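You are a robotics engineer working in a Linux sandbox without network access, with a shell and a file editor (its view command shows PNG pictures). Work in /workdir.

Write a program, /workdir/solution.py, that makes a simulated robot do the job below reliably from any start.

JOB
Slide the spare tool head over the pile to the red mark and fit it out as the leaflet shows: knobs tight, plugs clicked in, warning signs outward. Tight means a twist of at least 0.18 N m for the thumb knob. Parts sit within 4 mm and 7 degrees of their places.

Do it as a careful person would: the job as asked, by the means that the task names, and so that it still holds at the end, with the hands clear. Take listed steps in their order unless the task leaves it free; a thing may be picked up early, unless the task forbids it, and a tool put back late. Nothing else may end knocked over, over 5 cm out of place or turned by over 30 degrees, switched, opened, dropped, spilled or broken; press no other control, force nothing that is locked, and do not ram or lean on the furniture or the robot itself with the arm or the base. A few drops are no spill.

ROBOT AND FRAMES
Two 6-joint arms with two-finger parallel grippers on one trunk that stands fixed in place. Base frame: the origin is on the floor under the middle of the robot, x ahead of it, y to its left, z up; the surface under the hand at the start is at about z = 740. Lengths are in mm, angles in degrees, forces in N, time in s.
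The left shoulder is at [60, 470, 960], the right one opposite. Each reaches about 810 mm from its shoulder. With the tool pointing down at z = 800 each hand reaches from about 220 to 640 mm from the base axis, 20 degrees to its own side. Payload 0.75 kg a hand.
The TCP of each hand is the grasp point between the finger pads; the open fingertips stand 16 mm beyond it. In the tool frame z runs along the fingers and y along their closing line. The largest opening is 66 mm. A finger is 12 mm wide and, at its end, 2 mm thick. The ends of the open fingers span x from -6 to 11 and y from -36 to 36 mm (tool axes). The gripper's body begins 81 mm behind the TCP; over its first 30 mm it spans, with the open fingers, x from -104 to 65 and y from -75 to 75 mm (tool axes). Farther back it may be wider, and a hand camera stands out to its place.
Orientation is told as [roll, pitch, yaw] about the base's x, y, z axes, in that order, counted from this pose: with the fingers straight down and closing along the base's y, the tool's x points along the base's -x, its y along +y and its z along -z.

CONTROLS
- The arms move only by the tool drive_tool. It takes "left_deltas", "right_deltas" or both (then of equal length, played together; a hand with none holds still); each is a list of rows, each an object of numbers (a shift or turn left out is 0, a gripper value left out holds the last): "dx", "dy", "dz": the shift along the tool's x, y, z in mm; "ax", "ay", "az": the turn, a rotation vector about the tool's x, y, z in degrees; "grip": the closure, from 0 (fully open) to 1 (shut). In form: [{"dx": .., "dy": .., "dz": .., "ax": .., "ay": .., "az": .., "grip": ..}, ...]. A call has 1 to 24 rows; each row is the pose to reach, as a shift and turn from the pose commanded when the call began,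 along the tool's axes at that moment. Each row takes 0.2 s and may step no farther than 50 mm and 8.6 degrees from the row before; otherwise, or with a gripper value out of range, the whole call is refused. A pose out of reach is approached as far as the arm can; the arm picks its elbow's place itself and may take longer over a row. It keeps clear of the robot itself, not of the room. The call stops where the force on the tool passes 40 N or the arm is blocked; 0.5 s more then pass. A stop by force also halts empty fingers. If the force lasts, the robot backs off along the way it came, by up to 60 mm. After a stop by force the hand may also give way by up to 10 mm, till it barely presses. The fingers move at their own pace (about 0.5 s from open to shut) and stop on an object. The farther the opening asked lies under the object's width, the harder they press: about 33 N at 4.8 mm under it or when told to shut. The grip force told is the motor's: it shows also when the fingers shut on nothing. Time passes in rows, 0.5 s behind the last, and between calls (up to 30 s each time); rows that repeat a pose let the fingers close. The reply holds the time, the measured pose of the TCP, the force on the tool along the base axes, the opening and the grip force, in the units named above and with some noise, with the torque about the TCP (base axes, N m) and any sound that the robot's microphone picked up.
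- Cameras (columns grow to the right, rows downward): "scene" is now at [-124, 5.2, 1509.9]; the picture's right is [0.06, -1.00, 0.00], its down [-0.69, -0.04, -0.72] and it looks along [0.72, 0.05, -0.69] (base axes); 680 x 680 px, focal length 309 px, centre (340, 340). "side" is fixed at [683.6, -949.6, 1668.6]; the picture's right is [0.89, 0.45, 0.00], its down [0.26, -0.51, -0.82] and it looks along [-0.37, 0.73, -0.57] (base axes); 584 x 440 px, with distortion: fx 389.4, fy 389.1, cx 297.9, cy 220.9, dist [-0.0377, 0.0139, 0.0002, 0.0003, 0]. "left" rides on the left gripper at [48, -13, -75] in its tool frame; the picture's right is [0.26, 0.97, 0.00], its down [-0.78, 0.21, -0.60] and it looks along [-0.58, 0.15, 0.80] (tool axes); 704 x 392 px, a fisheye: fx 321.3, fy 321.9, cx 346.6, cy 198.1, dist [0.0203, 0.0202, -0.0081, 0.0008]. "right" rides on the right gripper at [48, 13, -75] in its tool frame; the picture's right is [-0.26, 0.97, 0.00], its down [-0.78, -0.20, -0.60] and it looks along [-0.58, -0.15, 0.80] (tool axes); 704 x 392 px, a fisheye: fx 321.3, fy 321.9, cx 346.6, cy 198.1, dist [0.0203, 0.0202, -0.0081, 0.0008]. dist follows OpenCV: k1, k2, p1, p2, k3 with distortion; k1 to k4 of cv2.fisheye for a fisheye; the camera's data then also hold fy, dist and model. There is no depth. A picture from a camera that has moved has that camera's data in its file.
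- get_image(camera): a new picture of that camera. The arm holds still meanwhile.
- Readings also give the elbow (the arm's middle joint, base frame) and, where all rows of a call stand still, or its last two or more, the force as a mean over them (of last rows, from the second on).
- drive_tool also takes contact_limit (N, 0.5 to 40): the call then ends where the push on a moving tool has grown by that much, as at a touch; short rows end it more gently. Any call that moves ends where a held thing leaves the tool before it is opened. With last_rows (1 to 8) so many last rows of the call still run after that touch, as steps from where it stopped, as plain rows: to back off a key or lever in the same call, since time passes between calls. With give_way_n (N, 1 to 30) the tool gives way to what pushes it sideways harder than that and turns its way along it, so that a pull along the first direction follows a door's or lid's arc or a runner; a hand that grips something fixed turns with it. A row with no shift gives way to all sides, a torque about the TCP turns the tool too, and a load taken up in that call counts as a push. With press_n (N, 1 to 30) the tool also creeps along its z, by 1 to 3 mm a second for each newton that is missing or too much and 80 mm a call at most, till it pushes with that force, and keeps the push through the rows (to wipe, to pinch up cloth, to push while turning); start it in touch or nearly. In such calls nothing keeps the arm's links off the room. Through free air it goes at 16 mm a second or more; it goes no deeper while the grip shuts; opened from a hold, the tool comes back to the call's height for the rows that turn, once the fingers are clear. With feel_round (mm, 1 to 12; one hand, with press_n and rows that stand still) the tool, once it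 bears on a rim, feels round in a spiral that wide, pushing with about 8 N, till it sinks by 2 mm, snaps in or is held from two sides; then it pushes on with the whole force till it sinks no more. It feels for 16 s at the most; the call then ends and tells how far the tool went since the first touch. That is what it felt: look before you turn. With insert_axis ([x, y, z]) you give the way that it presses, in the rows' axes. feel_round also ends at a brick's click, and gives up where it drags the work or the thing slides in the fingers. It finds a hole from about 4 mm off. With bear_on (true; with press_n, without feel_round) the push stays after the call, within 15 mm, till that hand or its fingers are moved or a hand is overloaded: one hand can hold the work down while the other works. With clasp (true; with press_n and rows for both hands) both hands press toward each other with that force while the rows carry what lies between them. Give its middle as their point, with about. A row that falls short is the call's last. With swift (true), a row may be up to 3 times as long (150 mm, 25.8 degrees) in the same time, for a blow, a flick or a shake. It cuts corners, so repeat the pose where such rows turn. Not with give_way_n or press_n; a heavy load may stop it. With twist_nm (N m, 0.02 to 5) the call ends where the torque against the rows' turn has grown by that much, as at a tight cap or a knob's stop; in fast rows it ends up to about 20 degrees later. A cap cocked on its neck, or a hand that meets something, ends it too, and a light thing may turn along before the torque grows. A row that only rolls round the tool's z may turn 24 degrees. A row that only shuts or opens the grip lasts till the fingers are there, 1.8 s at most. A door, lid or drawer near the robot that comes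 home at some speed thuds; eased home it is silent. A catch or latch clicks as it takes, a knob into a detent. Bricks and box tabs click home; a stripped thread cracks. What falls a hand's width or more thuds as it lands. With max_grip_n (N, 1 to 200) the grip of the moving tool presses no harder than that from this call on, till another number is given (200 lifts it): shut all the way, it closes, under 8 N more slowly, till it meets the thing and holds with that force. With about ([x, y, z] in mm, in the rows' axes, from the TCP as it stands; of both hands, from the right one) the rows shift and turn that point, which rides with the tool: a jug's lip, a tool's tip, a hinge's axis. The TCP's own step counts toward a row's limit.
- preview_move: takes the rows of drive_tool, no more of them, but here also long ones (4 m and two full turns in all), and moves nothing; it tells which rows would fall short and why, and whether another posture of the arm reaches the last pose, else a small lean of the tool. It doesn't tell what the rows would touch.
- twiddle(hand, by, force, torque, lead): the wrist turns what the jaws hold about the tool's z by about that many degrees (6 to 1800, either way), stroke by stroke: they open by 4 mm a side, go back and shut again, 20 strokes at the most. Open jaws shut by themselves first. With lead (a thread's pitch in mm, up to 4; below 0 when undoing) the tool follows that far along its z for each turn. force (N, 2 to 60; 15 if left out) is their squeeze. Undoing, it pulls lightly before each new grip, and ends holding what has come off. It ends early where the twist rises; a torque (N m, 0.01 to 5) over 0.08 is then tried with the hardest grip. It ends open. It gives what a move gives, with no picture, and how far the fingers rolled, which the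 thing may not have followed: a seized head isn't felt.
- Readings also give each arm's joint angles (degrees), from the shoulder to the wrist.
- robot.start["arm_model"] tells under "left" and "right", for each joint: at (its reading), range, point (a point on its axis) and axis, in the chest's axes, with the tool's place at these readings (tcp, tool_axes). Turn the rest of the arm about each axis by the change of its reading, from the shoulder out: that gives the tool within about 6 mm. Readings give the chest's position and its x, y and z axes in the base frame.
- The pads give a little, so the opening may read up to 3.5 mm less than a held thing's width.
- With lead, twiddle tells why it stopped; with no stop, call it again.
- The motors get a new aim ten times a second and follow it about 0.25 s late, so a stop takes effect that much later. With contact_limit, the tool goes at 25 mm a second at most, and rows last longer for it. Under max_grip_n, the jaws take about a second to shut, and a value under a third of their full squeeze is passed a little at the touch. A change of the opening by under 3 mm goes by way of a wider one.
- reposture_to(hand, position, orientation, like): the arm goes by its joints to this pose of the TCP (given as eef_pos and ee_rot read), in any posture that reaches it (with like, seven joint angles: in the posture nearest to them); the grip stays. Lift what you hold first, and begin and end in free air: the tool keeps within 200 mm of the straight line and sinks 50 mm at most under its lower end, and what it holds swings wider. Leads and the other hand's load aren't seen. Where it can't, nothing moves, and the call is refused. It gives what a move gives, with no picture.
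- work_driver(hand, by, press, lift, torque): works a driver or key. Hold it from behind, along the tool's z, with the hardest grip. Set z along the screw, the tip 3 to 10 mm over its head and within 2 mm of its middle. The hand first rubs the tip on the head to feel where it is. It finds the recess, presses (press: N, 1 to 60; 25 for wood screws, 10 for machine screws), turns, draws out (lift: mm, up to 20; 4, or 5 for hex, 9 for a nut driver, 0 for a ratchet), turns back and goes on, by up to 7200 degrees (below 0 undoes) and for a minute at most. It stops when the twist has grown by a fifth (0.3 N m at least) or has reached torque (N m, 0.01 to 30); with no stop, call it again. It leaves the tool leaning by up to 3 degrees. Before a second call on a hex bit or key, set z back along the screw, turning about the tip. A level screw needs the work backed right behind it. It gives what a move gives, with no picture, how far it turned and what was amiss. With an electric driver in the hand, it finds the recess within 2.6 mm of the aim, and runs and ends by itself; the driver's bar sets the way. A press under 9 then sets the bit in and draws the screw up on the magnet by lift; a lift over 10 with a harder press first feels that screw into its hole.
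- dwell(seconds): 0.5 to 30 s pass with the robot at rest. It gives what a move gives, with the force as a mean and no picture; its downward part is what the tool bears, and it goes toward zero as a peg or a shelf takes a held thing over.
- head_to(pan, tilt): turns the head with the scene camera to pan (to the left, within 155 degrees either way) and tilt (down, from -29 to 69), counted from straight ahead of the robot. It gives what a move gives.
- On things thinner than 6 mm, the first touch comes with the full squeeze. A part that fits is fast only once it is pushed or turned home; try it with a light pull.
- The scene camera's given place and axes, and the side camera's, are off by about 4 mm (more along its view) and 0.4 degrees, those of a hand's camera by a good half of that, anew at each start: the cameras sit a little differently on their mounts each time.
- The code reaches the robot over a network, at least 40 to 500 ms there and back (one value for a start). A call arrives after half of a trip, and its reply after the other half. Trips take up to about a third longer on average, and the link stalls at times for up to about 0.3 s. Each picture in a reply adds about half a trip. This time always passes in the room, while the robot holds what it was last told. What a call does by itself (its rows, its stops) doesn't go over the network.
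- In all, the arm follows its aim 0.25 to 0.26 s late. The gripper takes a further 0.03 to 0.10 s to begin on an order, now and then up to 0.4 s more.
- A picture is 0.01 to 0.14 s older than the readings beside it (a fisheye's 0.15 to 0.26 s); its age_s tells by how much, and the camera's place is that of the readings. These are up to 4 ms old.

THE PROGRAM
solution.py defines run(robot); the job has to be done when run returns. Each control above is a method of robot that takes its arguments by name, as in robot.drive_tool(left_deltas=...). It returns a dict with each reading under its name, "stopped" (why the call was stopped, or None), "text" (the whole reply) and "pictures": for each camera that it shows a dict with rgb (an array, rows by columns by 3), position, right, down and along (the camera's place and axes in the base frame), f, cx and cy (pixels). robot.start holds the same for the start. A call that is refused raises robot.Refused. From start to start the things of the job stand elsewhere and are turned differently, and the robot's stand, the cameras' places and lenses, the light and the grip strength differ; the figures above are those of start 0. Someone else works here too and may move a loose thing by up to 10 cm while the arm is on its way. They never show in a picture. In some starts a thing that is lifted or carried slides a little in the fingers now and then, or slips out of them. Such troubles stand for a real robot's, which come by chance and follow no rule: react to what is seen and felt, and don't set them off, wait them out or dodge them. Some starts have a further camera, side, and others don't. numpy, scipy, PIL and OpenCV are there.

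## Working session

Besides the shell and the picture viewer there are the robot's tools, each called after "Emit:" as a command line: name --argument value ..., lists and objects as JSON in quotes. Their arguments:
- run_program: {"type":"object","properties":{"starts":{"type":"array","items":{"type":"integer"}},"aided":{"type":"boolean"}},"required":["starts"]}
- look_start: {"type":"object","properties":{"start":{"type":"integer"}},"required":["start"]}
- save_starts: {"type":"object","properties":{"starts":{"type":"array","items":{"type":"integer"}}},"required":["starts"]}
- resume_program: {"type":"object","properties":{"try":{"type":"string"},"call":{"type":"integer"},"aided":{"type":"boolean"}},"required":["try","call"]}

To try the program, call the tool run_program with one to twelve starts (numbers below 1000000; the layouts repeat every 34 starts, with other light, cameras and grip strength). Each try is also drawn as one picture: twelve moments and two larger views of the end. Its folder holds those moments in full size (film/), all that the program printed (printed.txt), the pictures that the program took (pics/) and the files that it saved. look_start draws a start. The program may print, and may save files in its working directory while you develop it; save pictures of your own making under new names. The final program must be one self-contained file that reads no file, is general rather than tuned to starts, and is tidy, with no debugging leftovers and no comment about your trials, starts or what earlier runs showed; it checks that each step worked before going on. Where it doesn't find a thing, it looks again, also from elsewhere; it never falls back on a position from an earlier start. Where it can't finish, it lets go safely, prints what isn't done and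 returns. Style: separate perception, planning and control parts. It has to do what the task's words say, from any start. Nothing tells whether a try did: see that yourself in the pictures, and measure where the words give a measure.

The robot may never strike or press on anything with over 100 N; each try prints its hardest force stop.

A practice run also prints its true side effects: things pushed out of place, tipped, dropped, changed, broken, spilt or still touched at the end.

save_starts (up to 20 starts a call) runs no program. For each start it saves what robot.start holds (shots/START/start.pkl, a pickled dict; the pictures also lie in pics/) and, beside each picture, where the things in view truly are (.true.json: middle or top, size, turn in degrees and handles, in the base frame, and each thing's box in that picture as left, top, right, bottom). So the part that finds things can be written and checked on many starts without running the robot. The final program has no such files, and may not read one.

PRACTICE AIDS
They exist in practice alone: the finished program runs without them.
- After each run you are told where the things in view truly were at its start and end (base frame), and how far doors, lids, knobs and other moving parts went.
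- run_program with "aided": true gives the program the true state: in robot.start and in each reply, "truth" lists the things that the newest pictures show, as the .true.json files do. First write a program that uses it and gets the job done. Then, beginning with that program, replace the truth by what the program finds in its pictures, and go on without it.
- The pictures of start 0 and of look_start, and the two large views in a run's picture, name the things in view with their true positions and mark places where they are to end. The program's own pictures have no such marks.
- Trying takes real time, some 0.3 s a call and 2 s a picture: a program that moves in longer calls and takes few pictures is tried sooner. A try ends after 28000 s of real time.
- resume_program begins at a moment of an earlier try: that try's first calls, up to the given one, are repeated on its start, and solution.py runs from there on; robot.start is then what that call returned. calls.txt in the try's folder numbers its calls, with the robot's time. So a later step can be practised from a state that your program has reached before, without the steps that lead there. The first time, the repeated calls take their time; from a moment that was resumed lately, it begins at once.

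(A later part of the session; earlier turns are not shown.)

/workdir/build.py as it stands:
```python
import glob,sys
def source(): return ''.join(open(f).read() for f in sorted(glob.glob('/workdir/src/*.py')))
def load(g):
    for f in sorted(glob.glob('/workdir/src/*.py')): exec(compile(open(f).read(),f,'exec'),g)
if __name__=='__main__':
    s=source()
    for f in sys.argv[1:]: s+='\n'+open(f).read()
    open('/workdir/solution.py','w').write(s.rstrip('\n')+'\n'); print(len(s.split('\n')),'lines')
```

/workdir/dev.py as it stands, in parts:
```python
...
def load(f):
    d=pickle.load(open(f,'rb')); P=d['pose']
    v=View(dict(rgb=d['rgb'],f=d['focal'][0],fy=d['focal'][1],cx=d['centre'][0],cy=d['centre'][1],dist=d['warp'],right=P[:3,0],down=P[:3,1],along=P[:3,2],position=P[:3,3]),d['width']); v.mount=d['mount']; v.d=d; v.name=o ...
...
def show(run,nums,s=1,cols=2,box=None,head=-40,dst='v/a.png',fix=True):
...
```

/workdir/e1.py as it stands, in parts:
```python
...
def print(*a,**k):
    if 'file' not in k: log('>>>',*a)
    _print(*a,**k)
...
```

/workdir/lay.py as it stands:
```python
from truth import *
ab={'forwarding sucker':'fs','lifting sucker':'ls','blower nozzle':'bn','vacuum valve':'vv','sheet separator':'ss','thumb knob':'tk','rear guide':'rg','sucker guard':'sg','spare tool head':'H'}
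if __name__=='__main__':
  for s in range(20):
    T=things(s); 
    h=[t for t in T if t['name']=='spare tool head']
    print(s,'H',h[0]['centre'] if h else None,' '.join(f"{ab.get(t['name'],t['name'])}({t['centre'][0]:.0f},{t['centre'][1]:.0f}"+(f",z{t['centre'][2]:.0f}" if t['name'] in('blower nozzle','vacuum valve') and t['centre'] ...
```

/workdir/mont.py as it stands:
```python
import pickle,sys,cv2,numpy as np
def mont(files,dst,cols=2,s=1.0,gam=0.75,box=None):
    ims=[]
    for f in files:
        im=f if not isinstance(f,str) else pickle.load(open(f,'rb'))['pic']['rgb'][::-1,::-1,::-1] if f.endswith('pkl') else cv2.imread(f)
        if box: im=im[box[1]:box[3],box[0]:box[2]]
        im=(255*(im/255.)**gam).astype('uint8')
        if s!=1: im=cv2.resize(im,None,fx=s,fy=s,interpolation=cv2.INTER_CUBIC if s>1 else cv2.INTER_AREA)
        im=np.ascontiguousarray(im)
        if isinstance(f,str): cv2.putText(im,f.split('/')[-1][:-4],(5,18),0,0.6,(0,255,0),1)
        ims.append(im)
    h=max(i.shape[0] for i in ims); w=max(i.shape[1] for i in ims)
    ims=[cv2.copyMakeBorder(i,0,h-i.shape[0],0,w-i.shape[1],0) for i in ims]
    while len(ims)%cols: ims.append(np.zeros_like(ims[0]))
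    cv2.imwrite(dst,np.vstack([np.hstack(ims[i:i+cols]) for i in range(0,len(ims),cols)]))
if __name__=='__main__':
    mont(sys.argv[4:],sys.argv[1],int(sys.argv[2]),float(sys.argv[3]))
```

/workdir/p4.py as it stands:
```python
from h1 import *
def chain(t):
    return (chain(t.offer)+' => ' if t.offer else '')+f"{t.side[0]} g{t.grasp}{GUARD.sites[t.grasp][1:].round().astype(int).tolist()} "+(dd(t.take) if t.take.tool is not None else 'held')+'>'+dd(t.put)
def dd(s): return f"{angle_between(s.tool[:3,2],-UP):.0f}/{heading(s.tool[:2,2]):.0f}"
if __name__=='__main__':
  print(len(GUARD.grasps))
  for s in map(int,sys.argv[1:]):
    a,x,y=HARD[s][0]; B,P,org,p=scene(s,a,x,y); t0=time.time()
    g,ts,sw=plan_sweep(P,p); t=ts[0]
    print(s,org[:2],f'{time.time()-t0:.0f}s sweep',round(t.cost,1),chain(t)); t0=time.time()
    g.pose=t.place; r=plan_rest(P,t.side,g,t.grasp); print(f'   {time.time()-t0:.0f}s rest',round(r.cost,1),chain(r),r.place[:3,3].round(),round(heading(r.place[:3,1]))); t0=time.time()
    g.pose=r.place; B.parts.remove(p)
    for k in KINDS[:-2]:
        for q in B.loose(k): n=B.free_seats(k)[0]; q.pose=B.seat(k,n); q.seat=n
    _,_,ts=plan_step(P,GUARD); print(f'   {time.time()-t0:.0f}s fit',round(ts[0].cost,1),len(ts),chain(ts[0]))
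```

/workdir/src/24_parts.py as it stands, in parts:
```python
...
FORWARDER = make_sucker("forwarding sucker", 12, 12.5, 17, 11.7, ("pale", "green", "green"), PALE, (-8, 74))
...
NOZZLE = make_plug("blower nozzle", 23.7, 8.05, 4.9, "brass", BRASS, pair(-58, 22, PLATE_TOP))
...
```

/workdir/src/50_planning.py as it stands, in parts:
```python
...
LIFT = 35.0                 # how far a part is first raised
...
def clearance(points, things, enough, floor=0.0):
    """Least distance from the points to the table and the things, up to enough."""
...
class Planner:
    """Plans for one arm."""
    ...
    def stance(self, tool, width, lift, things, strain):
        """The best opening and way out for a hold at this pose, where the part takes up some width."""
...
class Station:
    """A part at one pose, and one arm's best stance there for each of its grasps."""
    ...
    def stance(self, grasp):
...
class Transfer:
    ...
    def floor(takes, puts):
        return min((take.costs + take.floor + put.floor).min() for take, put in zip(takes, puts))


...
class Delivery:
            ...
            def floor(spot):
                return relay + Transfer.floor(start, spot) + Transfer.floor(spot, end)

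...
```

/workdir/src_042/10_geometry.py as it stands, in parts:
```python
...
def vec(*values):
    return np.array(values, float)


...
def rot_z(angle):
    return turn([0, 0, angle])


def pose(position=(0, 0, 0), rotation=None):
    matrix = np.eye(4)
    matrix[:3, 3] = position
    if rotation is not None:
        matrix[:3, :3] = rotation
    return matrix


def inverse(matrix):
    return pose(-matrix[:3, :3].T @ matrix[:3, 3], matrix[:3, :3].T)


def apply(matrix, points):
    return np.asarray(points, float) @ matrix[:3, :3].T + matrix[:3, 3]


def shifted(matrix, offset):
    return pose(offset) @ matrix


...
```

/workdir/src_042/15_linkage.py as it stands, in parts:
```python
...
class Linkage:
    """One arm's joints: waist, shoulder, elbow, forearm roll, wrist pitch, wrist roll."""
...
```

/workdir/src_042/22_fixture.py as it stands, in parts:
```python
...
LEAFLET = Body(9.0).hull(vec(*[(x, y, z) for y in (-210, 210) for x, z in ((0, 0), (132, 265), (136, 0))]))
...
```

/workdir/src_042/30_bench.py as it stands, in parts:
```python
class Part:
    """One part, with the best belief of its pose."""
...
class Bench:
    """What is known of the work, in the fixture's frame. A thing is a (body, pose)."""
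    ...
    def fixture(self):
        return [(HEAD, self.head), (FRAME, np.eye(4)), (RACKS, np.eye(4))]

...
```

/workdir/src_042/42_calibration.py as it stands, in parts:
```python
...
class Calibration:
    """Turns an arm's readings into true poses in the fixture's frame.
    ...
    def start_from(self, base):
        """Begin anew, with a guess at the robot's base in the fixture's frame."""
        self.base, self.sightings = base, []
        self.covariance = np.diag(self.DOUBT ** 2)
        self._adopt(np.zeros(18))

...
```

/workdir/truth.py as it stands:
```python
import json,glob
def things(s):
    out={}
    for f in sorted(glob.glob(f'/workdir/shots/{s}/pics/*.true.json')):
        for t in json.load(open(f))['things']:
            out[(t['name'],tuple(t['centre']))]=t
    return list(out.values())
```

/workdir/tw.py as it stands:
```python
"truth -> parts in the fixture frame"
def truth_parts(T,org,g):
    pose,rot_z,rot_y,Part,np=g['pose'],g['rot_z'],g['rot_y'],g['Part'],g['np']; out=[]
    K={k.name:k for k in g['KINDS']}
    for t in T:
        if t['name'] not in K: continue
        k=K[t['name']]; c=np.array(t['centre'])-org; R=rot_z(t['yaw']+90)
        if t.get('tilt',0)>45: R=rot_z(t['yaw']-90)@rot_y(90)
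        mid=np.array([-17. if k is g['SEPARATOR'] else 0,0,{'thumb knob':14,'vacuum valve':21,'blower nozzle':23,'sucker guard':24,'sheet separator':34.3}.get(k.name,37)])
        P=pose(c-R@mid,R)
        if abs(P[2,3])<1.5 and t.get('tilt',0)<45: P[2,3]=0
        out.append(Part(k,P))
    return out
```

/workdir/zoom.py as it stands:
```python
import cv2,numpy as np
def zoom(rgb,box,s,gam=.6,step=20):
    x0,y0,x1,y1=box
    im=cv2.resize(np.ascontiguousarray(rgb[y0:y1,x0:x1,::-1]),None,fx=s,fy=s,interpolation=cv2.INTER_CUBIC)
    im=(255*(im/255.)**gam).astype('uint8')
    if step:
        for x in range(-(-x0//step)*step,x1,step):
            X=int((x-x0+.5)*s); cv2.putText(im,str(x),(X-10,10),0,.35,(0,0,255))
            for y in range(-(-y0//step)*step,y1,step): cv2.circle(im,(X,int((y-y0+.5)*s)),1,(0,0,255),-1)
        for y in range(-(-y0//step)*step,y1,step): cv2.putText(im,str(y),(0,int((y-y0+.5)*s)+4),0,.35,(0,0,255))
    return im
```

```bash
cd /workdir && sed -n '/== sg 0/,$p' runs/043_start0/log.txt | cut -c1-150 | grep -v "settle" | head -105
```

```text
== sg 0 right 1 g 147 44/151 45/-90 cost 16.3 t 379.5
== sg 0 left 1 g 166 1/-45 55/-2 cost 16.3 t 379.5
   [63] pre [0.5 -0.3 0.6 0.9 0.1 -0.4] 0.97 168 cam (0.71, 155)
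   [64] pre [0.3 0.2 -1.0 -0.3 -0.6 0.1] 0.88 157 cam (0.75, 95)
   squeeze 5 47.7
   ! left 393.6 ['stopped in row 1 (left hand): the held thing left the tool; the commanded pose is now the measured one']
>>> Trying again: the left hand was stopped.
== sg 0 right 1 g 145 44/151 45/-90 cost 19.0 t 397.8
== sg 0 left 1 g 169 1/-45 55/-2 cost 19.0 t 397.8
   [65] pre [-1.1 0.5 1.0 0.0 0.6 -0.2] 0.96 181 cam (0.77, 143)
   [66] pre [0.2 0.0 -0.8 -0.3 -0.3 0.1] 0.84 181 cam (0.79, 83)
   squeeze 5 48.3
   squeeze 8 47.7
   squeeze 12 47.5
   squeeze 18 47.2
   grip left 47.0 31.8 [0.6, -0.1, -1.5]
   [67] held [-1.0 -0.4 -0.1 -0.3 1.0 -1.9] 0.81 175 cam 0.79 w 47.0
   [68] held [-0.1 0.0 0.1 -0.2 -0.0 -0.0] 0.74 175 cam 0.68 w 47.0
   [69] offered [4.2 2.4 -4.9 -0.4 0.2 1.5] 0.83 72
   [70] offered [-1.4 -0.1 0.7 -0.1 0.2 0.3] 0.74 76
   [71] offered [-0.6 -0.7 0.5 0.0 0.0 -0.0] 0.76 72
   squeeze 5 3.4
   grip right 3.4 13.0 [4.2, 10.3, 1.2]
   [72] held [1.4 0.0 -3.6 -0.3 0.1 0.0] 0.88 65 cam 0.65 w 3.4
   [73] held [0.8 0.1 -1.0 0.2 0.6 0.1] 0.82 65 cam 0.72 w 3.4
   tip to [0.0 0.0 8.9] [-1.0 -1.3 5.7] [4.8, 3.8, 5.3]
   [74] held [0.0 0.2 0.1 -0.3 0.0 -0.0] 0.8 65 cam 0.77 w 3.4
   tip to [-0.6 -0.6 0.0] [0.3 -0.0 5.1] [-16.3, -13.3, 6.3]
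   tip to [-0.6 -0.6 24.9] [-0.0 -2.1 15.5] [-1.7, -0.6, -1.5]
   [75] held [0.3 0.1 -1.2 0.6 -0.1 -0.1] 0.82 66 cam 0.72 w 3.4
   [76] held [0.4 0.1 -0.6 0.0 -0.0 0.1] 0.8 65 cam 0.72 w 3.4
   tip to [0.0 0.0 8.9] [-1.1 0.6 11.2] [3.9, 3.6, 4.7]
   [77] held [0.4 -0.1 0.4 -0.2 3.1 0.4] 0.81 62 cam 0.78 w 3.4
   tip to [0.0 0.0 17.9] [-0.6 -1.0 16.1] [-7.0, -3.0, 0.3]
   tip to [0.0 0.0 24.9] [0.9 -1.1 22.6] [-3.8, -2.1, -1.3]
   [78] held [-0.4 0.1 -0.4 0.1 -1.1 -0.3] 0.82 63 cam 0.72 w 3.4
   [79] held [0.4 0.0 -0.0 -0.1 1.2 0.2] 0.85 61 cam 0.72 w 3.4
   [80] held [-0.2 0.0 -0.4 0.1 -1.1 -0.2] 0.85 61 cam 0.74 w 3.4
   [81] held [0.5 0.1 -0.4 -0.0 0.7 0.2] 0.85 62 cam 0.71 w 3.4
   tip to [0.0 0.0 8.9] [-0.6 -0.7 10.5] [-11.5, -12.3, 2.0]
   [82] held [-0.1 -0.0 0.2 -0.1 -0.2 0.0] 0.8 62 cam 0.78 w 3.4
   tip to [-0.1 0.0 0.0] [0.4 1.4 8.9] [0.4, -3.3, 10.1]
   tip to [-0.1 0.0 0.0] [0.2 3.7 9.4] [3.2, 1.0, 13.3]
   tip to [-0.1 0.0 24.9] [-0.8 1.2 16.1] [19.2, 20.2, 0.5]
   [83] held [-0.1 -0.0 0.2 -0.0 -0.6 -0.4] 0.78 63 cam 0.47 w 3.4
   tip to [0.0 0.0 8.9] [-0.2 0.4 9.4] [1.0, -0.7, 5.3]
   [84] held [-0.3 -0.2 0.8 -0.1 0.6 0.5] 0.76 62 cam 0.78 w 3.4
   tip to [0.2 1.1 0.0] [0.3 1.5 8.0] [3.7, -1.1, 8.7]
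   tip to [0.2 1.1 24.9] [-1.0 -0.6 16.5] [-2.5, -0.4, -2.5]
   TRUTH sheet separator [ -84. -119.   68.] 2
   [85] held [-0.2 0.1 -0.1 0.5 -0.0 -0.4] 0.83 61 cam 0.73 w 3.4
>>> Trying again: the sucker guard did not go home.
   [86] held [0.1 0.1 -0.2 -0.1 0.2 0.0] 0.86 61 cam 0.72 w 3.4
== sg 0 left 1 g 172 55/-2 0/-45 cost 12.1 t 505.5
== sg 0 right 1 g 145 held 44/151 cost 12.1 t 505.5
   [87] held [-0.1 -0.1 0.4 -0.5 -0.6 0.2] 0.88 63 cam 0.72 w 3.4
   [88] offered [-0.3 3.8 0.5 0.4 1.2 -1.7] 0.91 125
   [89] offered [-0.3 -0.3 -0.3 -0.4 -0.1 0.4] 0.91 127
   [90] offered [0.2 -0.6 0.1 -0.2 0.1 0.2] 0.83 126
   squeeze 5 47.7
   grip left 46.8 31.9 [6.0, -3.8, 2.8]
   [91] held [-0.2 -0.3 -0.3 0.1 -0.4 -0.6] 0.82 123 cam 0.63 w 46.8
   [92] held [0.0 -0.1 -0.3 0.2 -0.1 0.0] 0.82 123 cam 0.75 w 46.8
== sg 0 right 1 g 52 38/-13 40/90 cost 16.5 t 559.0
== sg 0 left 1 g 172 1/-45 57/9 cost 16.5 t 559.0
   [93] pre [0.0 -0.6 1.9 1.6 0.4 -0.2] 0.97 126 cam (0.72, 148)
   [94] pre [-0.4 0.2 -1.0 -0.6 -0.1 0.2] 0.91 123 cam (0.68, 92)
   squeeze 5 0.0
>>> Trying again: the sucker guard was missed by the fingers.
== searched 3 97 590.3 rg[6 -401 0] rg[5 -310 0] bn[-150 50 0] bn[158 104 0] vv[-137 -38 0] fs[-61 208 0] fs[-32 474 0] ls[128 289 0] ls[270 196 0] tk
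== sg 0 left 1 g 91 10/90 10/-90 cost 3.9 t 590.3
   [98] pre [5.3 -1.8 0.0 0.0 0.0 0.1] 0.71 91 cam (0.59, 105)
   [99] pre [0.7 2.2 0.0 0.0 0.0 -0.1] 0.22 116 cam (0.53, 72)
>>> Trying again: the sucker guard is not where it was.
== searched 3 102 621.2 rg[6 -401 0] rg[5 -310 0] bn[-150 50 0] bn[158 104 0] vv[-137 -38 0] fs[-61 208 0] fs[-32 474 0] ls[128 289 0] ls[270 196 0] t
== sg 0 left 1 g 76 0/90 0/-90 cost 4.1 t 621.2
   [103] pre [5.7 -2.8 0.0 0.0 0.0 0.2] 0.59 87 cam (0.61, 129)
   [104] pre [0.6 1.6 0.0 0.0 0.0 -0.2] 0.23 137 cam None
>>> Trying again: the sucker guard is not where it was.
== searched 3 107 653.9 rg[6 -401 0] rg[5 -310 0] bn[-150 50 0] bn[158 104 0] vv[-137 -38 0] fs[-61 208 0] fs[-32 474 0] ls[128 289 0] ls[270 196 0] t
== sg 0 left 1 g 19 10/-90 10/90 cost 4.6 t 653.9
   [108] pre [0.5 2.2 0.0 0.0 0.0 -0.9] 0.33 110 cam (0.58, 265)
>>> Trying again: the sucker guard is not where it was.
== searched 3 111 681.9 rg[6 -401 0] rg[5 -310 0] bn[-150 50 0] bn[158 104 0] vv[-137 -38 0] fs[-61 208 0] fs[-32 474 0] ls[128 289 0] ls[270 196 0] t
== sg 0 left 1 g 78 23/82 20/-90 cost 4.7 t 681.9
   [112] pre [1.2 1.6 0.0 0.0 0.0 0.1] 0.29 95 cam (0.78, 122)
>>> Trying again: the sucker guard is not where it was.
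== searched 3 115 710.0 rg[6 -401 0] rg[5 -310 0] bn[-150 50 0] bn[158 104 0] vv[-137 -38 0] fs[-61 208 0] fs[-32 474 0] ls[128 289 0] ls[270 196 0] t
== sg 0 left 1 g 6 0/-90 0/90 cost 4.7 t 710.0
   [116] pre [1.4 4.9 0.0 0.0 0.0 -0.1] 0.38 101 cam (0.6, 290)
   [117] pre [1.1 -0.1 0.0 0.0 0.0 -0.1] 0.33 107 cam (0.58, 172)
>>> Trying again: the sucker guard is not where it was.
== searched 3 120 742.4 rg[6 -401 0] rg[5 -310 0] bn[-150 50 0] bn[158 104 0] vv[-137 -38 0] fs[-61 208 0] fs[-32 474 0] ls[128 289 0] ls[270 196 0] t
== sg 0 left 1 g 76 0/90 0/-90 cost 5.0 t 742.4
   [121] pre [5.1 -1.0 0.0 0.0 0.0 0.1] 0.56 88 cam (0.6, 124)
   [122] pre [0.7 1.0 0.0 0.0 0.0 -0.1] 0.22 137 cam (0.8, 63)
>>> Trying again: the sucker guard is not where it was.
== searched 3 125 775.0 rg[6 -401 0] rg[5 -310 0] bn[-150 50 0] bn[158 104 0] vv[-137 -38 0] fs[-61 208 0] fs[-32 474 0] ls[128 289 0] ls[270 196 0] t
== sg 0 left 1 g 77 15/80 10/-90 cost 4.8 t 775.0
   [126] pre [-0.8 0.1 0.0 0.0 0.0 0.2] 0.23 98 cam (0.7, 126)
>>> Trying again: the sucker guard is not where it was.
== searched 3 129 802.8 rg[6 -401 0] rg[5 -310 0] bn[-150 50 0] bn[158 104 0] vv[-137 -38 0] fs[-61 208 0] fs[-32 474 0] ls[128 289 0] ls[270 196 0] t
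== sg 0 left 1 g 120 20/78 20/-90 cost 5.1 t 802.8
   [130] pre [2.2 -5.1 0.0 0.0 0.0 -0.1] 0.28 53 cam (0.66, 91)
>>> Trying again: the sucker guard is not where it was.
```

```bash
cd /workdir && sed -n '/== sg 0/,$p' runs/043_start7/log.txt | cut -c1-150 | head -48;echo; sed -n '/== sg 0/,$p' runs/043_start12/log.txt | cut -c1-150 | head -20; echo; grep -n "TRUTH\|sweep\|== " runs/043_start11/log.txt | cut -c1-150 | head -60
```

```text
== sg 0 right 1 g 146 39/158 35/-90 cost 16.1 t 463.1
== sg 0 left 1 g 166 1/-45 55/-2 cost 16.1 t 463.1
   [68] pre [-0.0 0.1 1.1 1.3 0.4 -0.1] 0.94 160 cam (0.66, 123)
   [69] pre [0.1 0.2 -0.5 -0.2 -1.1 0.1] 0.9 158 cam (0.7, 66)
   squeeze 5 47.6
   grip left 46.8 27.1 [2.9, -2.9, 1.2]
   [70] held [-0.5 -0.4 -0.4 -0.1 0.0 -0.2] 0.91 152 cam 0.66 w 46.8
   [71] held [-0.0 -0.1 -0.1 -0.3 -0.3 0.1] 0.89 152 cam 0.78 w 46.8
   [72] offered [-0.1 -0.8 -0.3 -0.7 -0.1 1.2] 0.81 62
   [73] offered [0.0 -0.8 1.0 -0.0 -0.5 -0.4] 0.88 51
   [74] offered [0.3 -0.0 0.1 0.1 0.0 0.0] 0.86 54
   ! right 502.3 ['stopped in row 2 (left hand): the held thing left the tool; the commanded pose is now the measured one']
   squeeze 5 3.4
   grip right 2.9 29.4 [1.5, 3.5, 2.1]
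>>> Trying again: the sucker guard slipped out of the left hand.
   [75] held [2.7 0.2 5.7 -3.0 -10.3 0.2] 0.77 56 cam 0.46 w 3.1
== sg 0 left 1 g 173 55/-5 12/-45 cost 12.0 t 505.7
== sg 0 right 1 g 146 held 29/145 cost 12.0 t 505.7
   [76] held [0.4 0.2 -0.3 1.4 5.5 0.1] 0.82 51 cam None w 3.1
   [77] offered [-4.7 5.4 4.5 0.4 -1.3 -2.1] 0.96 114
   [78] offered [-0.2 0.4 0.3 -0.5 0.1 0.3] 0.91 123
   [79] offered [0.1 -0.1 -0.9 0.3 -0.1 0.2] 0.9 123
   squeeze 5 47.6
   grip left 47.1 27.0 [-6.0, 3.2, 1.6]
   [80] held [2.0 -0.5 -2.2 0.2 -0.4 -1.1] 0.87 120 cam 0.73 w 47.1
   [81] held [-0.3 0.2 0.6 0.1 -0.4 0.1] 0.83 121 cam 0.6 w 47.1
== searched 3 84 570.5 rg[5 -310 0] rg[5 -400 0] bn[-99 76 0] bn[123 406 0] vv[-150 358 0] fs[-152 46 0] fs[156 144 0] ls[116 308 0] ls[-50 194 0] tk[
== sg 0 right 1 g 51 45/-8 30/90 cost 16.3 t 570.5
== sg 0 left 1 g 172 0/-45 47/13 cost 16.3 t 570.5
   [85] pre [-0.5 -0.0 2.5 2.2 1.0 -0.1] 0.98 119 cam (0.65, 126)
   [86] pre [-0.2 -0.2 -1.1 -0.8 -0.0 0.1] 0.91 123 cam (0.65, 69)
   squeeze 5 47.6
   grip left 46.8 27.2 [6.3, -7.6, -1.2]
   [87] held [-0.6 -0.3 -0.6 0.9 0.0 -0.1] 0.9 121 cam 0.64 w 46.8
   [88] held [0.0 -0.0 -0.1 0.3 -0.1 0.1] 0.91 121 cam 0.77 w 46.8
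   [89] offered [0.3 2.1 -6.2 0.6 2.3 2.4] 0.62 179
   [90] offered [-1.0 -0.9 1.9 0.1 0.1 0.2] 0.63 178
   [91] offered [-0.3 -0.3 0.5 -0.1 0.0 -0.0] 0.69 178
   squeeze 5 3.6
   grip right 2.9 28.8 [-7.6, -6.7, 0.6]
   [92] held [0.1 0.0 -1.5 0.1 -2.9 0.6] 0.8 62 cam 0.73 w 2.9
   [93] held [-0.2 0.1 0.7 -0.2 -1.4 -0.5] 0.87 61 cam 0.77 w 2.9
   settle [0.0 0.0 16.9] [-0.4 0.4 -0.9]
   settle [0.0 0.0 16.9] [-0.4 0.3 0.1]
   tip to [0.0 0.0 8.9] [-0.5 0.8 8.0] [3.6, 2.8, 4.5]
   [94] held [-0.9 -0.2 0.0 -0.2 -0.1 0.0] 0.86 47 cam 0.81 w 2.9
   tip to [0.3 1.7 0.0] [0.4 2.6 0.6] [9.6, 5.5, 10.7]
   TRUTH sucker guard [-42. -39. 122.] 0

== sg 0 right 1 g 53 50/16 50/90 cost 20.2 t 512.1
== sg 0 left 1 g 172 1/-45 40/57 cost 20.2 t 512.1
   [85] pre [-0.0 -0.3 1.7 1.3 0.3 0.2] 0.95 129 cam (0.69, 193)
   [86] pre [-0.4 -0.0 -0.7 -0.5 -0.3 0.0] 0.89 128 cam (0.7, 86)
   squeeze 5 46.3
>>> Trying again: the sucker guard was missed by the fingers.
   TRUTH sucker guard [-165.   35.    1.] 90
== searched 3 89 548.0 rg[5 -310 0] rg[5 -400 0] bn[-140 454 0] bn[-169 228 0] vv[-149 54 0] ls[-184 313 0] ls[-58 416 0] tk[-142 -510 0] tk[-160 -180
== sg 0 right 1 g 55 35/79 70/90 cost 20.7 t 548.0
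== sg 0 left 1 g 63 14/-94 32/61 cost 20.7 t 548.0
   [90] pre [-5.9 -5.8 0.0 0.0 0.0 2.1] 0.51 63 cam (0.72, 470)
   [91] pre [3.1 0.0 0.0 0.0 0.0 -0.1] 0.27 73 cam (0.71, 411)
>>> Trying again: the sucker guard is not where it was.
== searched 3 94 572.5 rg[5 -310 0] rg[5 -400 0] bn[-140 454 0] bn[-169 228 0] vv[-149 54 0] ls[-184 313 0] ls[-58 416 0] tk[-142 -510 0] tk[-160 -180
>>> Not done: 2 x sheet separator not fitted; 2 x thumb knob not fitted; 2 x lifting sucker not fitted; 1 x vacuum valve not fitted; 2 x blower nozzle
real time 497 robot 581.8 MB 379 cpu 97

4:== searched 26 26 109.9 rg[5 -310 0] rg[5 -400 0] sg[76 -356 0] bn[160 438 0] bn[140 99 0] vv[-3 193 0] fs[-169 196 0] fs[32 429 0] ls[-156 96 0] ls
5:== slide left 50/-50 t 120.8
9:== ls F left 1 g 32 50/-40 50/-80 cost 5.5 t 137.4
16:== sg F left 1 g 142 37/50 50/11 cost 27.8 t 187.1
17:== sg F right 1 g 23 32/84 40/76 cost 27.8 t 187.1
18:   TRUTH lifting sucker [-187. -198.   34.] 0
36:== sweep 0 left 1 t 255.9
39:   [43] sweep [0.2 0.1 0.2 -0.3 -0.0 0.2] [145.4 91.3 64.4] low 18.5 [25.6, -13.2, -0.4]
40:   TRUTH blower nozzle [141. 138.   2.] 89
41:   [44] sweep [-0.3 0.5 0.7 -0.0 -0.0 -0.0] [148.2 123.7 56.5] low 8.8 [29.3, -11.8, -0.2]
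42:   TRUTH blower nozzle [147. 154.   2.] 79
43:   [45] sweep [0.1 -1.0 0.9 -0.2 -0.3 0.2] [149.0 154.1 55.7] low 8.2 [27.5, -9.8, 0.0]
44:   TRUTH blower nozzle [143. 178.   1.] 80
45:   [46] sweep [0.7 -0.5 4.8 -0.1 -0.5 0.1] [147.6 189.9 54.6] low 9.3 [21.1, -5.0, -0.4]
46:   TRUTH blower nozzle [158. 194.   1.] 90
47:   [47] sweep [1.5 1.0 -0.4 0.1 -0.3 0.1] [148.1 192.7 49.0] low 3.6 [-19.6, 3.6, 2.4]
48:   [48] sweep [-0.5 -0.8 2.0 -0.3 -0.2 -0.2] [146.3 190.7 132.8] low 87.5 [1.8, 0.3, -1.5]
50:== sg F right 1 g 178 59/8 0/45 cost 12.1 t 300.7
51:== sg F left 1 g 142 held 40/-153 cost 12.1 t 300.7
60:   TRUTH sucker guard [-188. -319.    0.] 90
61:== searched 6 61 378.5 rg[5 -310 0] rg[5 -400 0] sg[-159 -334 2]L vv[-3 193 0] fs[-169 196 0] fs[32 429 0] ls[-156 96 0] ls[-175 -196 0] tk[-116 -2
62:== sg F left 1 g 147 45/-19 45/21 cost 20.2 t 378.5
63:== sg F right 1 g 175 0/45 48/22 cost 20.2 t 378.5
76:== sweep 0 left 1 t 433.5
79:   TRUTH blower nozzle [157. 198.   1.] 90
80:   [72] sweep [-0.9 0.2 -0.6 -0.2 0.1 0.3] [171.8 197.1 47.1] low 2.5 [26.9, -8.8, -0.8]
81:   TRUTH blower nozzle [145. 226.   1.] 90
82:   [73] sweep [-0.4 -0.3 -0.6 -0.1 0.2 0.1] [171.8 228.9 46.9] low 2.3 [26.0, -8.6, -0.1]
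83:   TRUTH blower nozzle [140. 239.   1.] 90
84:   [74] sweep [-0.2 0.7 -1.3 -0.2 0.2 0.1] [172.0 229.8 46.3] low 1.7 [-24.1, 8.0, 2.9]
85:   [75] sweep [0.2 -0.4 0.5 0.0 0.0 0.0] [172.4 228.9 129.4] low 84.8 [-2.5, 1.6, -2.6]
87:== sg F right 1 g 181 42/43 0/45 cost 11.8 t 468.9
88:== sg F left 1 g 147 held 49/8 cost 11.8 t 468.9
97:== searched 3 85 531.4 rg[5 -310 0] rg[5 -400 0] sg[-159 -336 3]L vv[-3 193 0] fs[-169 196 0] fs[32 429 0] ls[-156 96 0] ls[-175 -196 0] tk[-116 -2
98:== sg 0 left 1 g 143 46/-147 45/90 cost 17.2 t 531.4
99:== sg 0 right 1 g 175 1/45 59/8 cost 17.2 t 531.4
119:   TRUTH sucker guard [-48. -40. 120.] 0
```

```bash
cd /workdir && grep "== searched" runs/043_start11/log.txt | tail -2 | cut -c100-; cat > b1.py <<'EOF'
from dev import *
import glob,pickle
for run in sorted(glob.glob('runs/043*')):
    out=[]
    for f in sorted(glob.glob(run+'/cap/*held.pkl')):
        d=pickle.load(open(f,'rb'))
        if d['kind']=='sucker guard' and d['width']>40:
            h=inverse(d['pose']@inverse(d['mount']))@d['where']
            n=h[:3,0]; c=apply(h,(0,0,23.5)); 
            zs=[ (c@n - n[0]*2.5 - n[1]*y)/n[2] for y in (-23.5,23.5)]
            out.append(f"{f[-12:-9]}:{zs[0]:.1f}/{zs[1]:.1f}")
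    print(run,' '.join(out))
EOF
python b1.py; python -c "
from dev import *
show('043_start7',[69,70,72,74,75,86],cols=2)"
```

```text
 429 0] ls[-156 96 0] ls[-175 -196 0] tk[-116 -259 0] tk[-46 -418 0] ss[-158 -57 0] ss[-120 -393 0] bn[151 187 9]L missing []
 429 0] ls[-156 96 0] ls[-175 -196 0] tk[-116 -259 0] tk[-46 -418 0] ss[-158 -57 0] ss[-120 -393 0] bn[133 232 8]L missing []
runs/043_start0 043:10.4/10.6 044:10.0/10.3 067:11.2/11.0 068:11.4/11.0 091:10.1/10.2 092:9.8/10.1
runs/043_start11 054:10.7/10.3 055:11.4/10.8 064:12.9/12.6 065:12.3/12.2 081:11.8/11.4 082:12.0/11.4 088:13.7/13.4 089:13.0/13.1
runs/043_start12 067:11.0/10.8 068:11.0/10.7
runs/043_start4 059:11.0/10.6 060:11.8/10.8 074:11.5/11.7 075:11.5/11.5 091:10.4/9.9 092:10.2/9.6 114:13.0/12.6 115:12.5/12.8
runs/043_start7 047:11.8/12.3 048:12.1/12.8 070:13.5/13.4 071:13.5/13.2 080:8.3/8.7 081:8.8/9.2 087:11.4/12.2 088:11.2/12.2
```

View /workdir/v/a.png

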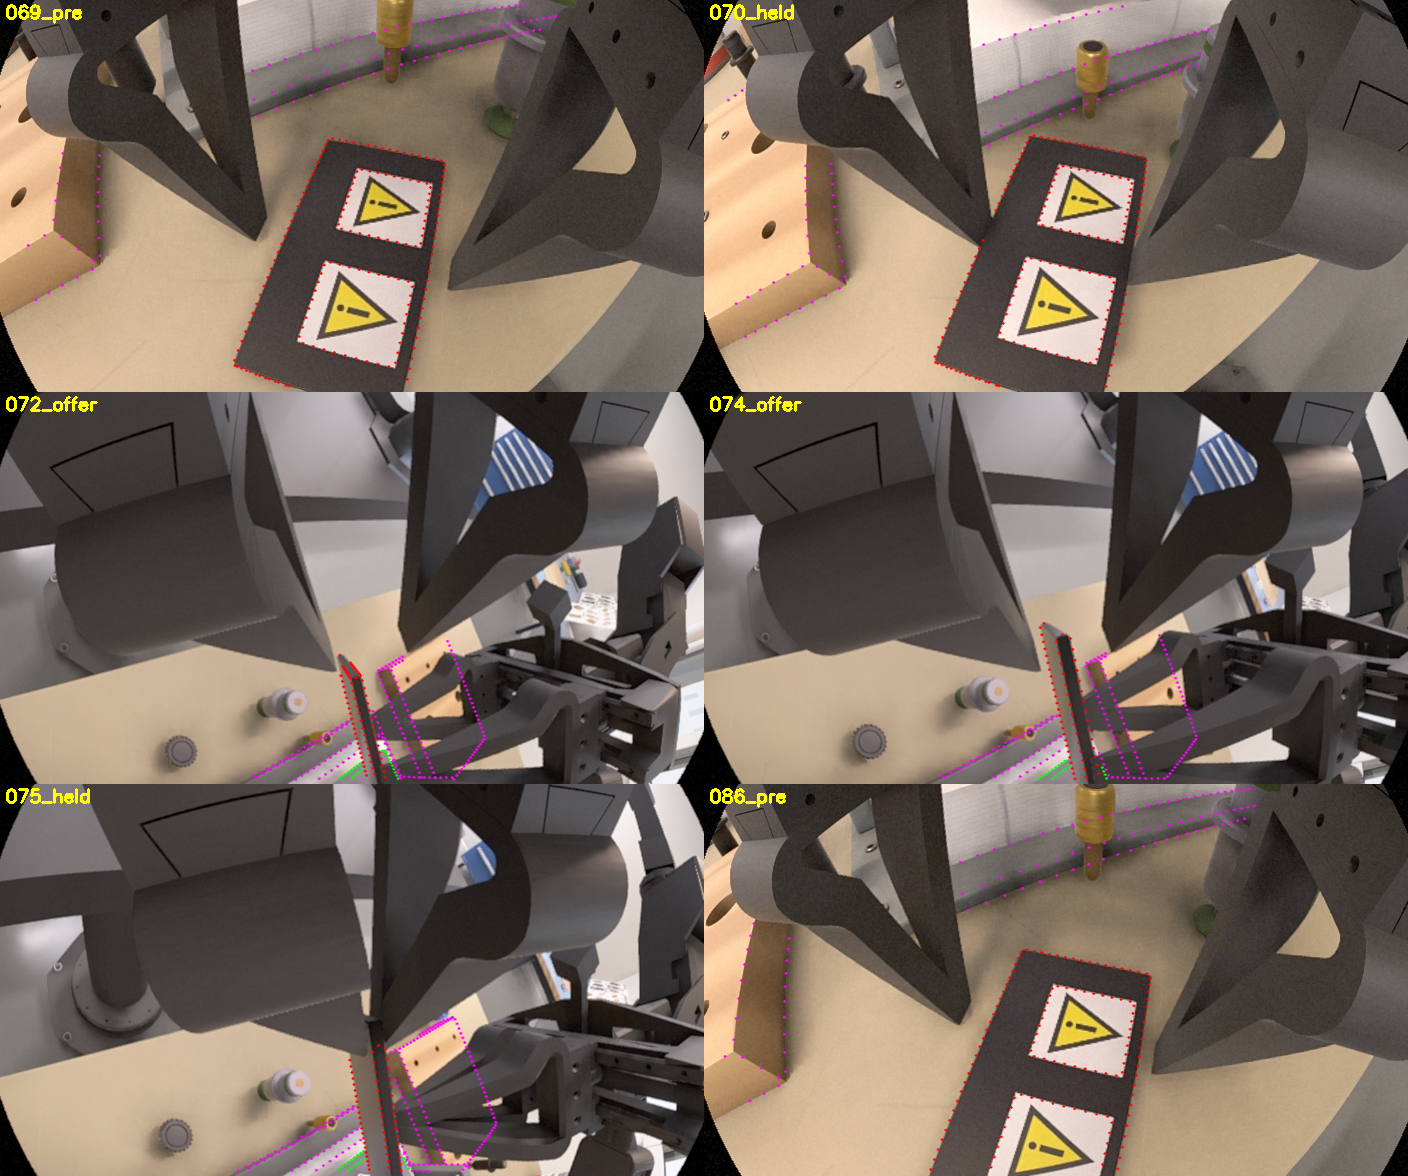

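```bash
cd /workdir && python -c "
from truth import things
print([t for t in things(0) if 'guard' in t['name']])
for s in range(20):
    h=[t for t in things(s) if t['name']=='spare tool head'][0]; print((h['centre'][0]+1,h['centre'][1]-1),end=' ')
"; cat > z4.py <<'EOF'
from p4 import *
def frac(B,P,kind,x,y,side):
    ok=0;n=0
    for rest in kind.rests[1:2]:
      for yaw in range(0,360,30):
        w=pose(rotation=rot_z(yaw))@rest; w=shifted(w,(vec(x,y,0)-apply(w,kind.middle))*(1,1,0))
        if clearance(apply(w,kind.skin),B.fixture()+[B.leaflet],5,-9)<0: continue
        p=Part(kind,w); st=Station(P[side],p,w,LIFT,B.fixture(),True); n+=1
        ok+=any(st.stance(g).cost<np.inf for g in np.argsort(st.floor) if st.floor[g]<np.inf)
    return f'{ok:2d}/{n:2d}'
x0,y0,side=map(int,sys.argv[1:4]); sg=1-2*side
B=Bench(pose((-x0,-y0,-740))); B.head=pose((0,-40,0)); B.leaflet=LEAFLET,pose((205,-60,0),rot_z(0)); P=[]
for sd,y in(('left',470),('right',-470)):
    C=Calibration(Linkage((60,y,960)),pose((48,0,-75))); C.start_from(B.base); P.append(Planner(sd,C,B))
for kind in (NOZZLE,FORWARDER):
    print(x0,y0,side,kind.name,'x=115,135,155,175')
    for m in (225,255,285,315,360,420):
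        y=m*sg-20; print(y,' '.join(frac(B,P,kind,x,y,side) for x in (115,135,155,175)),flush=True)
EOF
(timeout 550 python z4.py 590 70 0 > a.txt & timeout 550 python z4.py 590 -30 1 > b.txt; wait; paste a.txt b.txt)
```

```text
[{'name': 'sucker guard', 'centre': [565.0, -235.0, 764.0], 'size': [90.0, 4.0, 48.0], 'yaw': -90.0, 'tilt': 0, 'foot_top_z': [740.0, 788.0], 'box': [366, 325, 378, 357]}]
(490.0, 120.0) (540.0, -30.0) (490.0, 20.0) (490.0, 120.0) (540.0, -30.0) (490.0, 70.0) (440.0, 20.0) (540.0, 20.0) (490.0, -180.0) (490.0, 20.0) (490.0, 20.0) (590.0, 70.0) (590.0, 70.0) (490.0, -30.0) (490.0, 120.0) (490.0, -80.0) (490.0, -30.0) (490.0, 20.0) (490.0, 20.0) (490.0, -80.0) 590 70 0 blower nozzle x=115,135,155,175	590 -30 1 blower nozzle x=115,135,155,175
205  2/12  2/12  1/12  0/12	-245  4/12  2/12  2/12  1/12
235  3/12  2/12  2/12  2/12	-275  1/ 5  6/12  6/12  2/12
265  4/12  8/12  6/12  3/12	-305  0/ 3 10/12  8/12  3/12
295  5/12  9/12  6/12  3/12	-335  0/ 3 12/12 12/12  8/12
340  5/12 12/12  8/12  3/12	-380  0/ 3 12/12 12/12  9/12
400  9/12 12/12 12/12  4/12	-440  6/ 6 12/12 12/12 11/12
590 70 0 forwarding sucker x=115,135,155,175	590 -30 1 forwarding sucker x=115,135,155,175
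205  5/ 7  7/12  7/12  4/12	-245  3/ 3 11/12  8/12  2/ 7
235  4/ 6 11/12 12/12  6/12	-275  2/ 2  7/ 7 12/12  4/ 9
265  1/ 4 11/12 12/12  9/12	-305  0/ 0  7/ 7 12/12  9/12
295  1/ 4 12/12 12/12  9/12	-335  0/ 0  7/ 7 12/12 10/12
340  2/ 4 12/12 12/12 10/12	-380  0/ 0  7/ 7 12/12 12/12
400  6/ 7 12/12 12/12 12/12	-440  2/ 2  8/ 8 12/12 12/12
```

```bash
cd /workdir && cat s5.py; cat s6.py | head -30; cat dev.py | head -50; grep -n "searched" runs/043_start{0,4,12}/log.txt | cut -c1-75 | head -50 | awk '{print $1,$3,$4}' | tr '\n' ';'
```

```text
from dev import *
from truth import things
from tw import truth_parts
from lay import ab
def data(run,n=26):
    s=int(run.split('start')[1].strip('/'))%34
    T=things(s); h=[t for t in T if t['name']=='spare tool head'][0]; org=np.array([h['centre'][0]+1,h['centre'][1]-1,740.])
    B=Bench(pose(-org)); V=[load(f) for f in sorted(glob.glob(f'runs/{run}/cap/*sv*.pkl'))[:n]]; V=[v for v in V if v.d['head']>-10]; S=Survey(B)
    for v in V: S.add(v)
    return B,S,truth_parts(T,org,globals())
if __name__=='__main__':
  for run in sys.argv[1:]:
    B,S,P=data(run); t0=time.time()
    print(run,len(S.views),'lane:',[(ab[p.kind.name],p.pose[:2,3].round()) for p in P if in_lane(p)])
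    for k in [VALVE,NOZZLE,KNOB,FORWARDER,LIFTER]:
        o=[S.standing(k,vec(x,y,k.bulk[2])) for x in range(115,180,20) for y in range(-250,211,20)]
        tr=[sc for sc,w in o if any(p.kind is k and norm((p.pose-w)[:2,3])<4 for p in P)]
        fl=[(round(sc,2),w[:2,3].round()) for sc,w in o if all(norm((p.pose-w)[:2,3])>25 for p in P)]
        wr=[round(sc,2) for sc,w in o if any(p.kind is not k and norm((p.pose-w)[:2,3])<=25 for p in P)]
        print('  ',ab[k.name],'true',np.round(sorted(set(tr))[::-1][:3],2),'false',max(fl,key=lambda a:a[0]),'other part',max(wr,default=0))
    print(round(time.time()-t0,1))
from s5 import *
SIGNS=vec(*[(-2.1,s*y,z) for s in(1,-1) for y in(9,14,19,24,29) for z in(18,23,29,35,40)])
RIM=vec(*[(-2.1,y,z) for y in(-38.5,0,38.5) for z in(18,23,29,35,40)],*[(-2.1,y,z) for y in range(-30,31,10) for z in(5,11)])
for run in sys.argv[1:]:
    B,S,P=data(run); o=[]
    for yaw in(0,180):
        w=S.match((GUARD.body,GUARD.slots[0]@pose(rotation=rot_z(yaw))),3,.5,.8); sc,w=w; r=[]
        for v in S.views:
            facing=-unit(v.eye-w[:3,3])@w[:3,0]
            (pa,wa),(pb,wb)=S._see(v,apply(w,SIGNS)),S._see(v,apply(w,RIM))
            if facing>0.05 and wa.sum()>0 and wb.sum()>0:
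                c=np.average(sample(v.tone,pa).mean(1),weights=wa)-np.average(sample(v.tone,pb).mean(1),weights=wb)
                r.append(f'{facing:.1f}/{wa.mean():.1f}:{c:.2f}')
        o.append(f'{yaw} {sc:.2f} '+' '.join(r))
    print(run,' | '.join(o))
import build,pickle,os,sys,time,glob,json
build.load(globals())
from zoom import zoom
from mont import mont
np.set_printoptions(suppress=True,precision=2,linewidth=170)
R0=np.diag([-1.,1,-1])
def cap(f):
    d=pickle.load(open(f,'rb')); v=View(d['pic']); v.state=d['state']; v.side=d['side']; v.truth=d.get('truth'); v.width=v.state[v.side+'_width']
    v.rtool=pose(v.state[v.side+'_eef_pos'],Rotation.from_euler('xyz',v.state[v.side+'_ee_rot'],degrees=True).as_matrix()@R0)
    v.mount=inverse(v.rtool)@v.read_pose; v.name=os.path.basename(f)[:-4]
    return v
def overlay(v,sets,box=(0,0,704,392),s=2,gam=.7,flip=True,step=0):
    box=[int(b) for b in box]; box=[max(box[0],0),max(box[1],0),min(box[2],704),min(box[3],392)]
    im=zoom(v.rgb,box,s,gam,step)
    for P,c in zip(sets,[(0,255,0),(255,0,255),(0,0,255),(255,255,0),(0,255,255)]*9):
        for u in (v.project(P) if P.shape[-1]==3 else P): cv2.circle(im,tuple(((u-box[:2]+.5)*s*16-8).astype(int)),int(12 if s<3 else 16 if s<5 else 28),c,-1,cv2.LINE_AA,4)
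    return np.ascontiguousarray(im[::-1,::-1]) if flip else im
def around(v,P,m=15):
    u=v.project(P); return (*(u.min(0)-m),*(u.max(0)+m))
def sheet(ims,dst='v/a.png',cols=2): mont(ims,dst,cols,1,1)
def load(f):
    d=pickle.load(open(f,'rb')); P=d['pose']
    v=View(dict(rgb=d['rgb'],f=d['focal'][0],fy=d['focal'][1],cx=d['centre'][0],cy=d['centre'][1],dist=d['warp'],right=P[:3,0],down=P[:3,1],along=P[:3,2],position=P[:3,3]),d['width']); v.mount=d['mount']; v.d=d; v.name=os.path.basename(f)[:-4]; return v
def caps(run,pat=''): return [load(f) for f in sorted(glob.glob(f'runs/{run}*/cap/*{pat}*.pkl'))]
BYNAME={k.name:k for k in KINDS}
def show(run,nums,s=1,cols=2,box=None,head=-40,dst='v/a.png',fix=True):
    ims=[]
    for v in caps(run):
        if int(v.name[:3]) not in nums: continue
        sets=[np.zeros((0,3))]*2
        th=[(BYNAME[v.d['kind']].body,v.d['where'])] if 'kind' in v.d else []
        if fix: sets=[visible_edges(v,[(HEAD,pose((0,head,0)))],v.fingers()+th)[0],visible_edges(v,[(FRAME,np.eye(4)),(RACKS,np.eye(4))],v.fingers()+th+[(HEAD,pose((0,head,0)))])[0]]
        if th: sets.append(visible_edges(v,th,v.fingers())[0])
        im=overlay(v,sets,box or (0,0,704,392),s=s); cv2.putText(im,v.name,(5,18),0,.6,(0,255,255),2); ims.append(im)
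    sheet(ims,dst,cols)
runs/043_start0/log.txt:4:== 26 26;runs/043_start0/log.txt:38:== 3 47;runs/043_start0/log.txt:159:== 3 97;runs/043_start0/log.txt:164:== 3 102;runs/043_start0/log.txt:169:== 3 107;runs/043_start0/log.txt:173:== 3 111;runs/043_start0/log.txt:177:== 3 115;runs/043_start0/log.txt:182:== 3 120;runs/043_start0/log.txt:187:== 3 125;runs/043_start0/log.txt:191:== 3 129;runs/043_start0/log.txt:195:== 3 133;runs/043_start0/log.txt:200:== 3 138;runs/043_start0/log.txt:204:== 3 142;runs/043_start0/log.txt:209:== 3 147;runs/043_start0/log.txt:214:== 3 152;runs/043_start0/log.txt:219:== 3 157;runs/043_start0/log.txt:223:== 3 161;runs/043_start0/log.txt:227:== 3 165;runs/043_start0/log.txt:231:== 3 169;runs/043_start0/log.txt:235:== 3 173;runs/043_start0/log.txt:239:== 3 177;runs/043_start0/log.txt:243:== 3 181;runs/043_start0/log.txt:247:== 3 185;runs/043_start0/log.txt:251:== 3 189;runs/043_start0/log.txt:255:== 3 193;runs/043_start4/log.txt:4:== 32 32;runs/043_start4/log.txt:58:== 6 66;runs/043_start4/log.txt:67:== 3 71;runs/043_start4/log.txt:105:== 9 101;runs/043_start12/log.txt:4:== 31 32;runs/043_start12/log.txt:74:== 3 71;runs/043_start12/log.txt:109:== 3 89;runs/043_start12/log.txt:115:== 3 94;
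```

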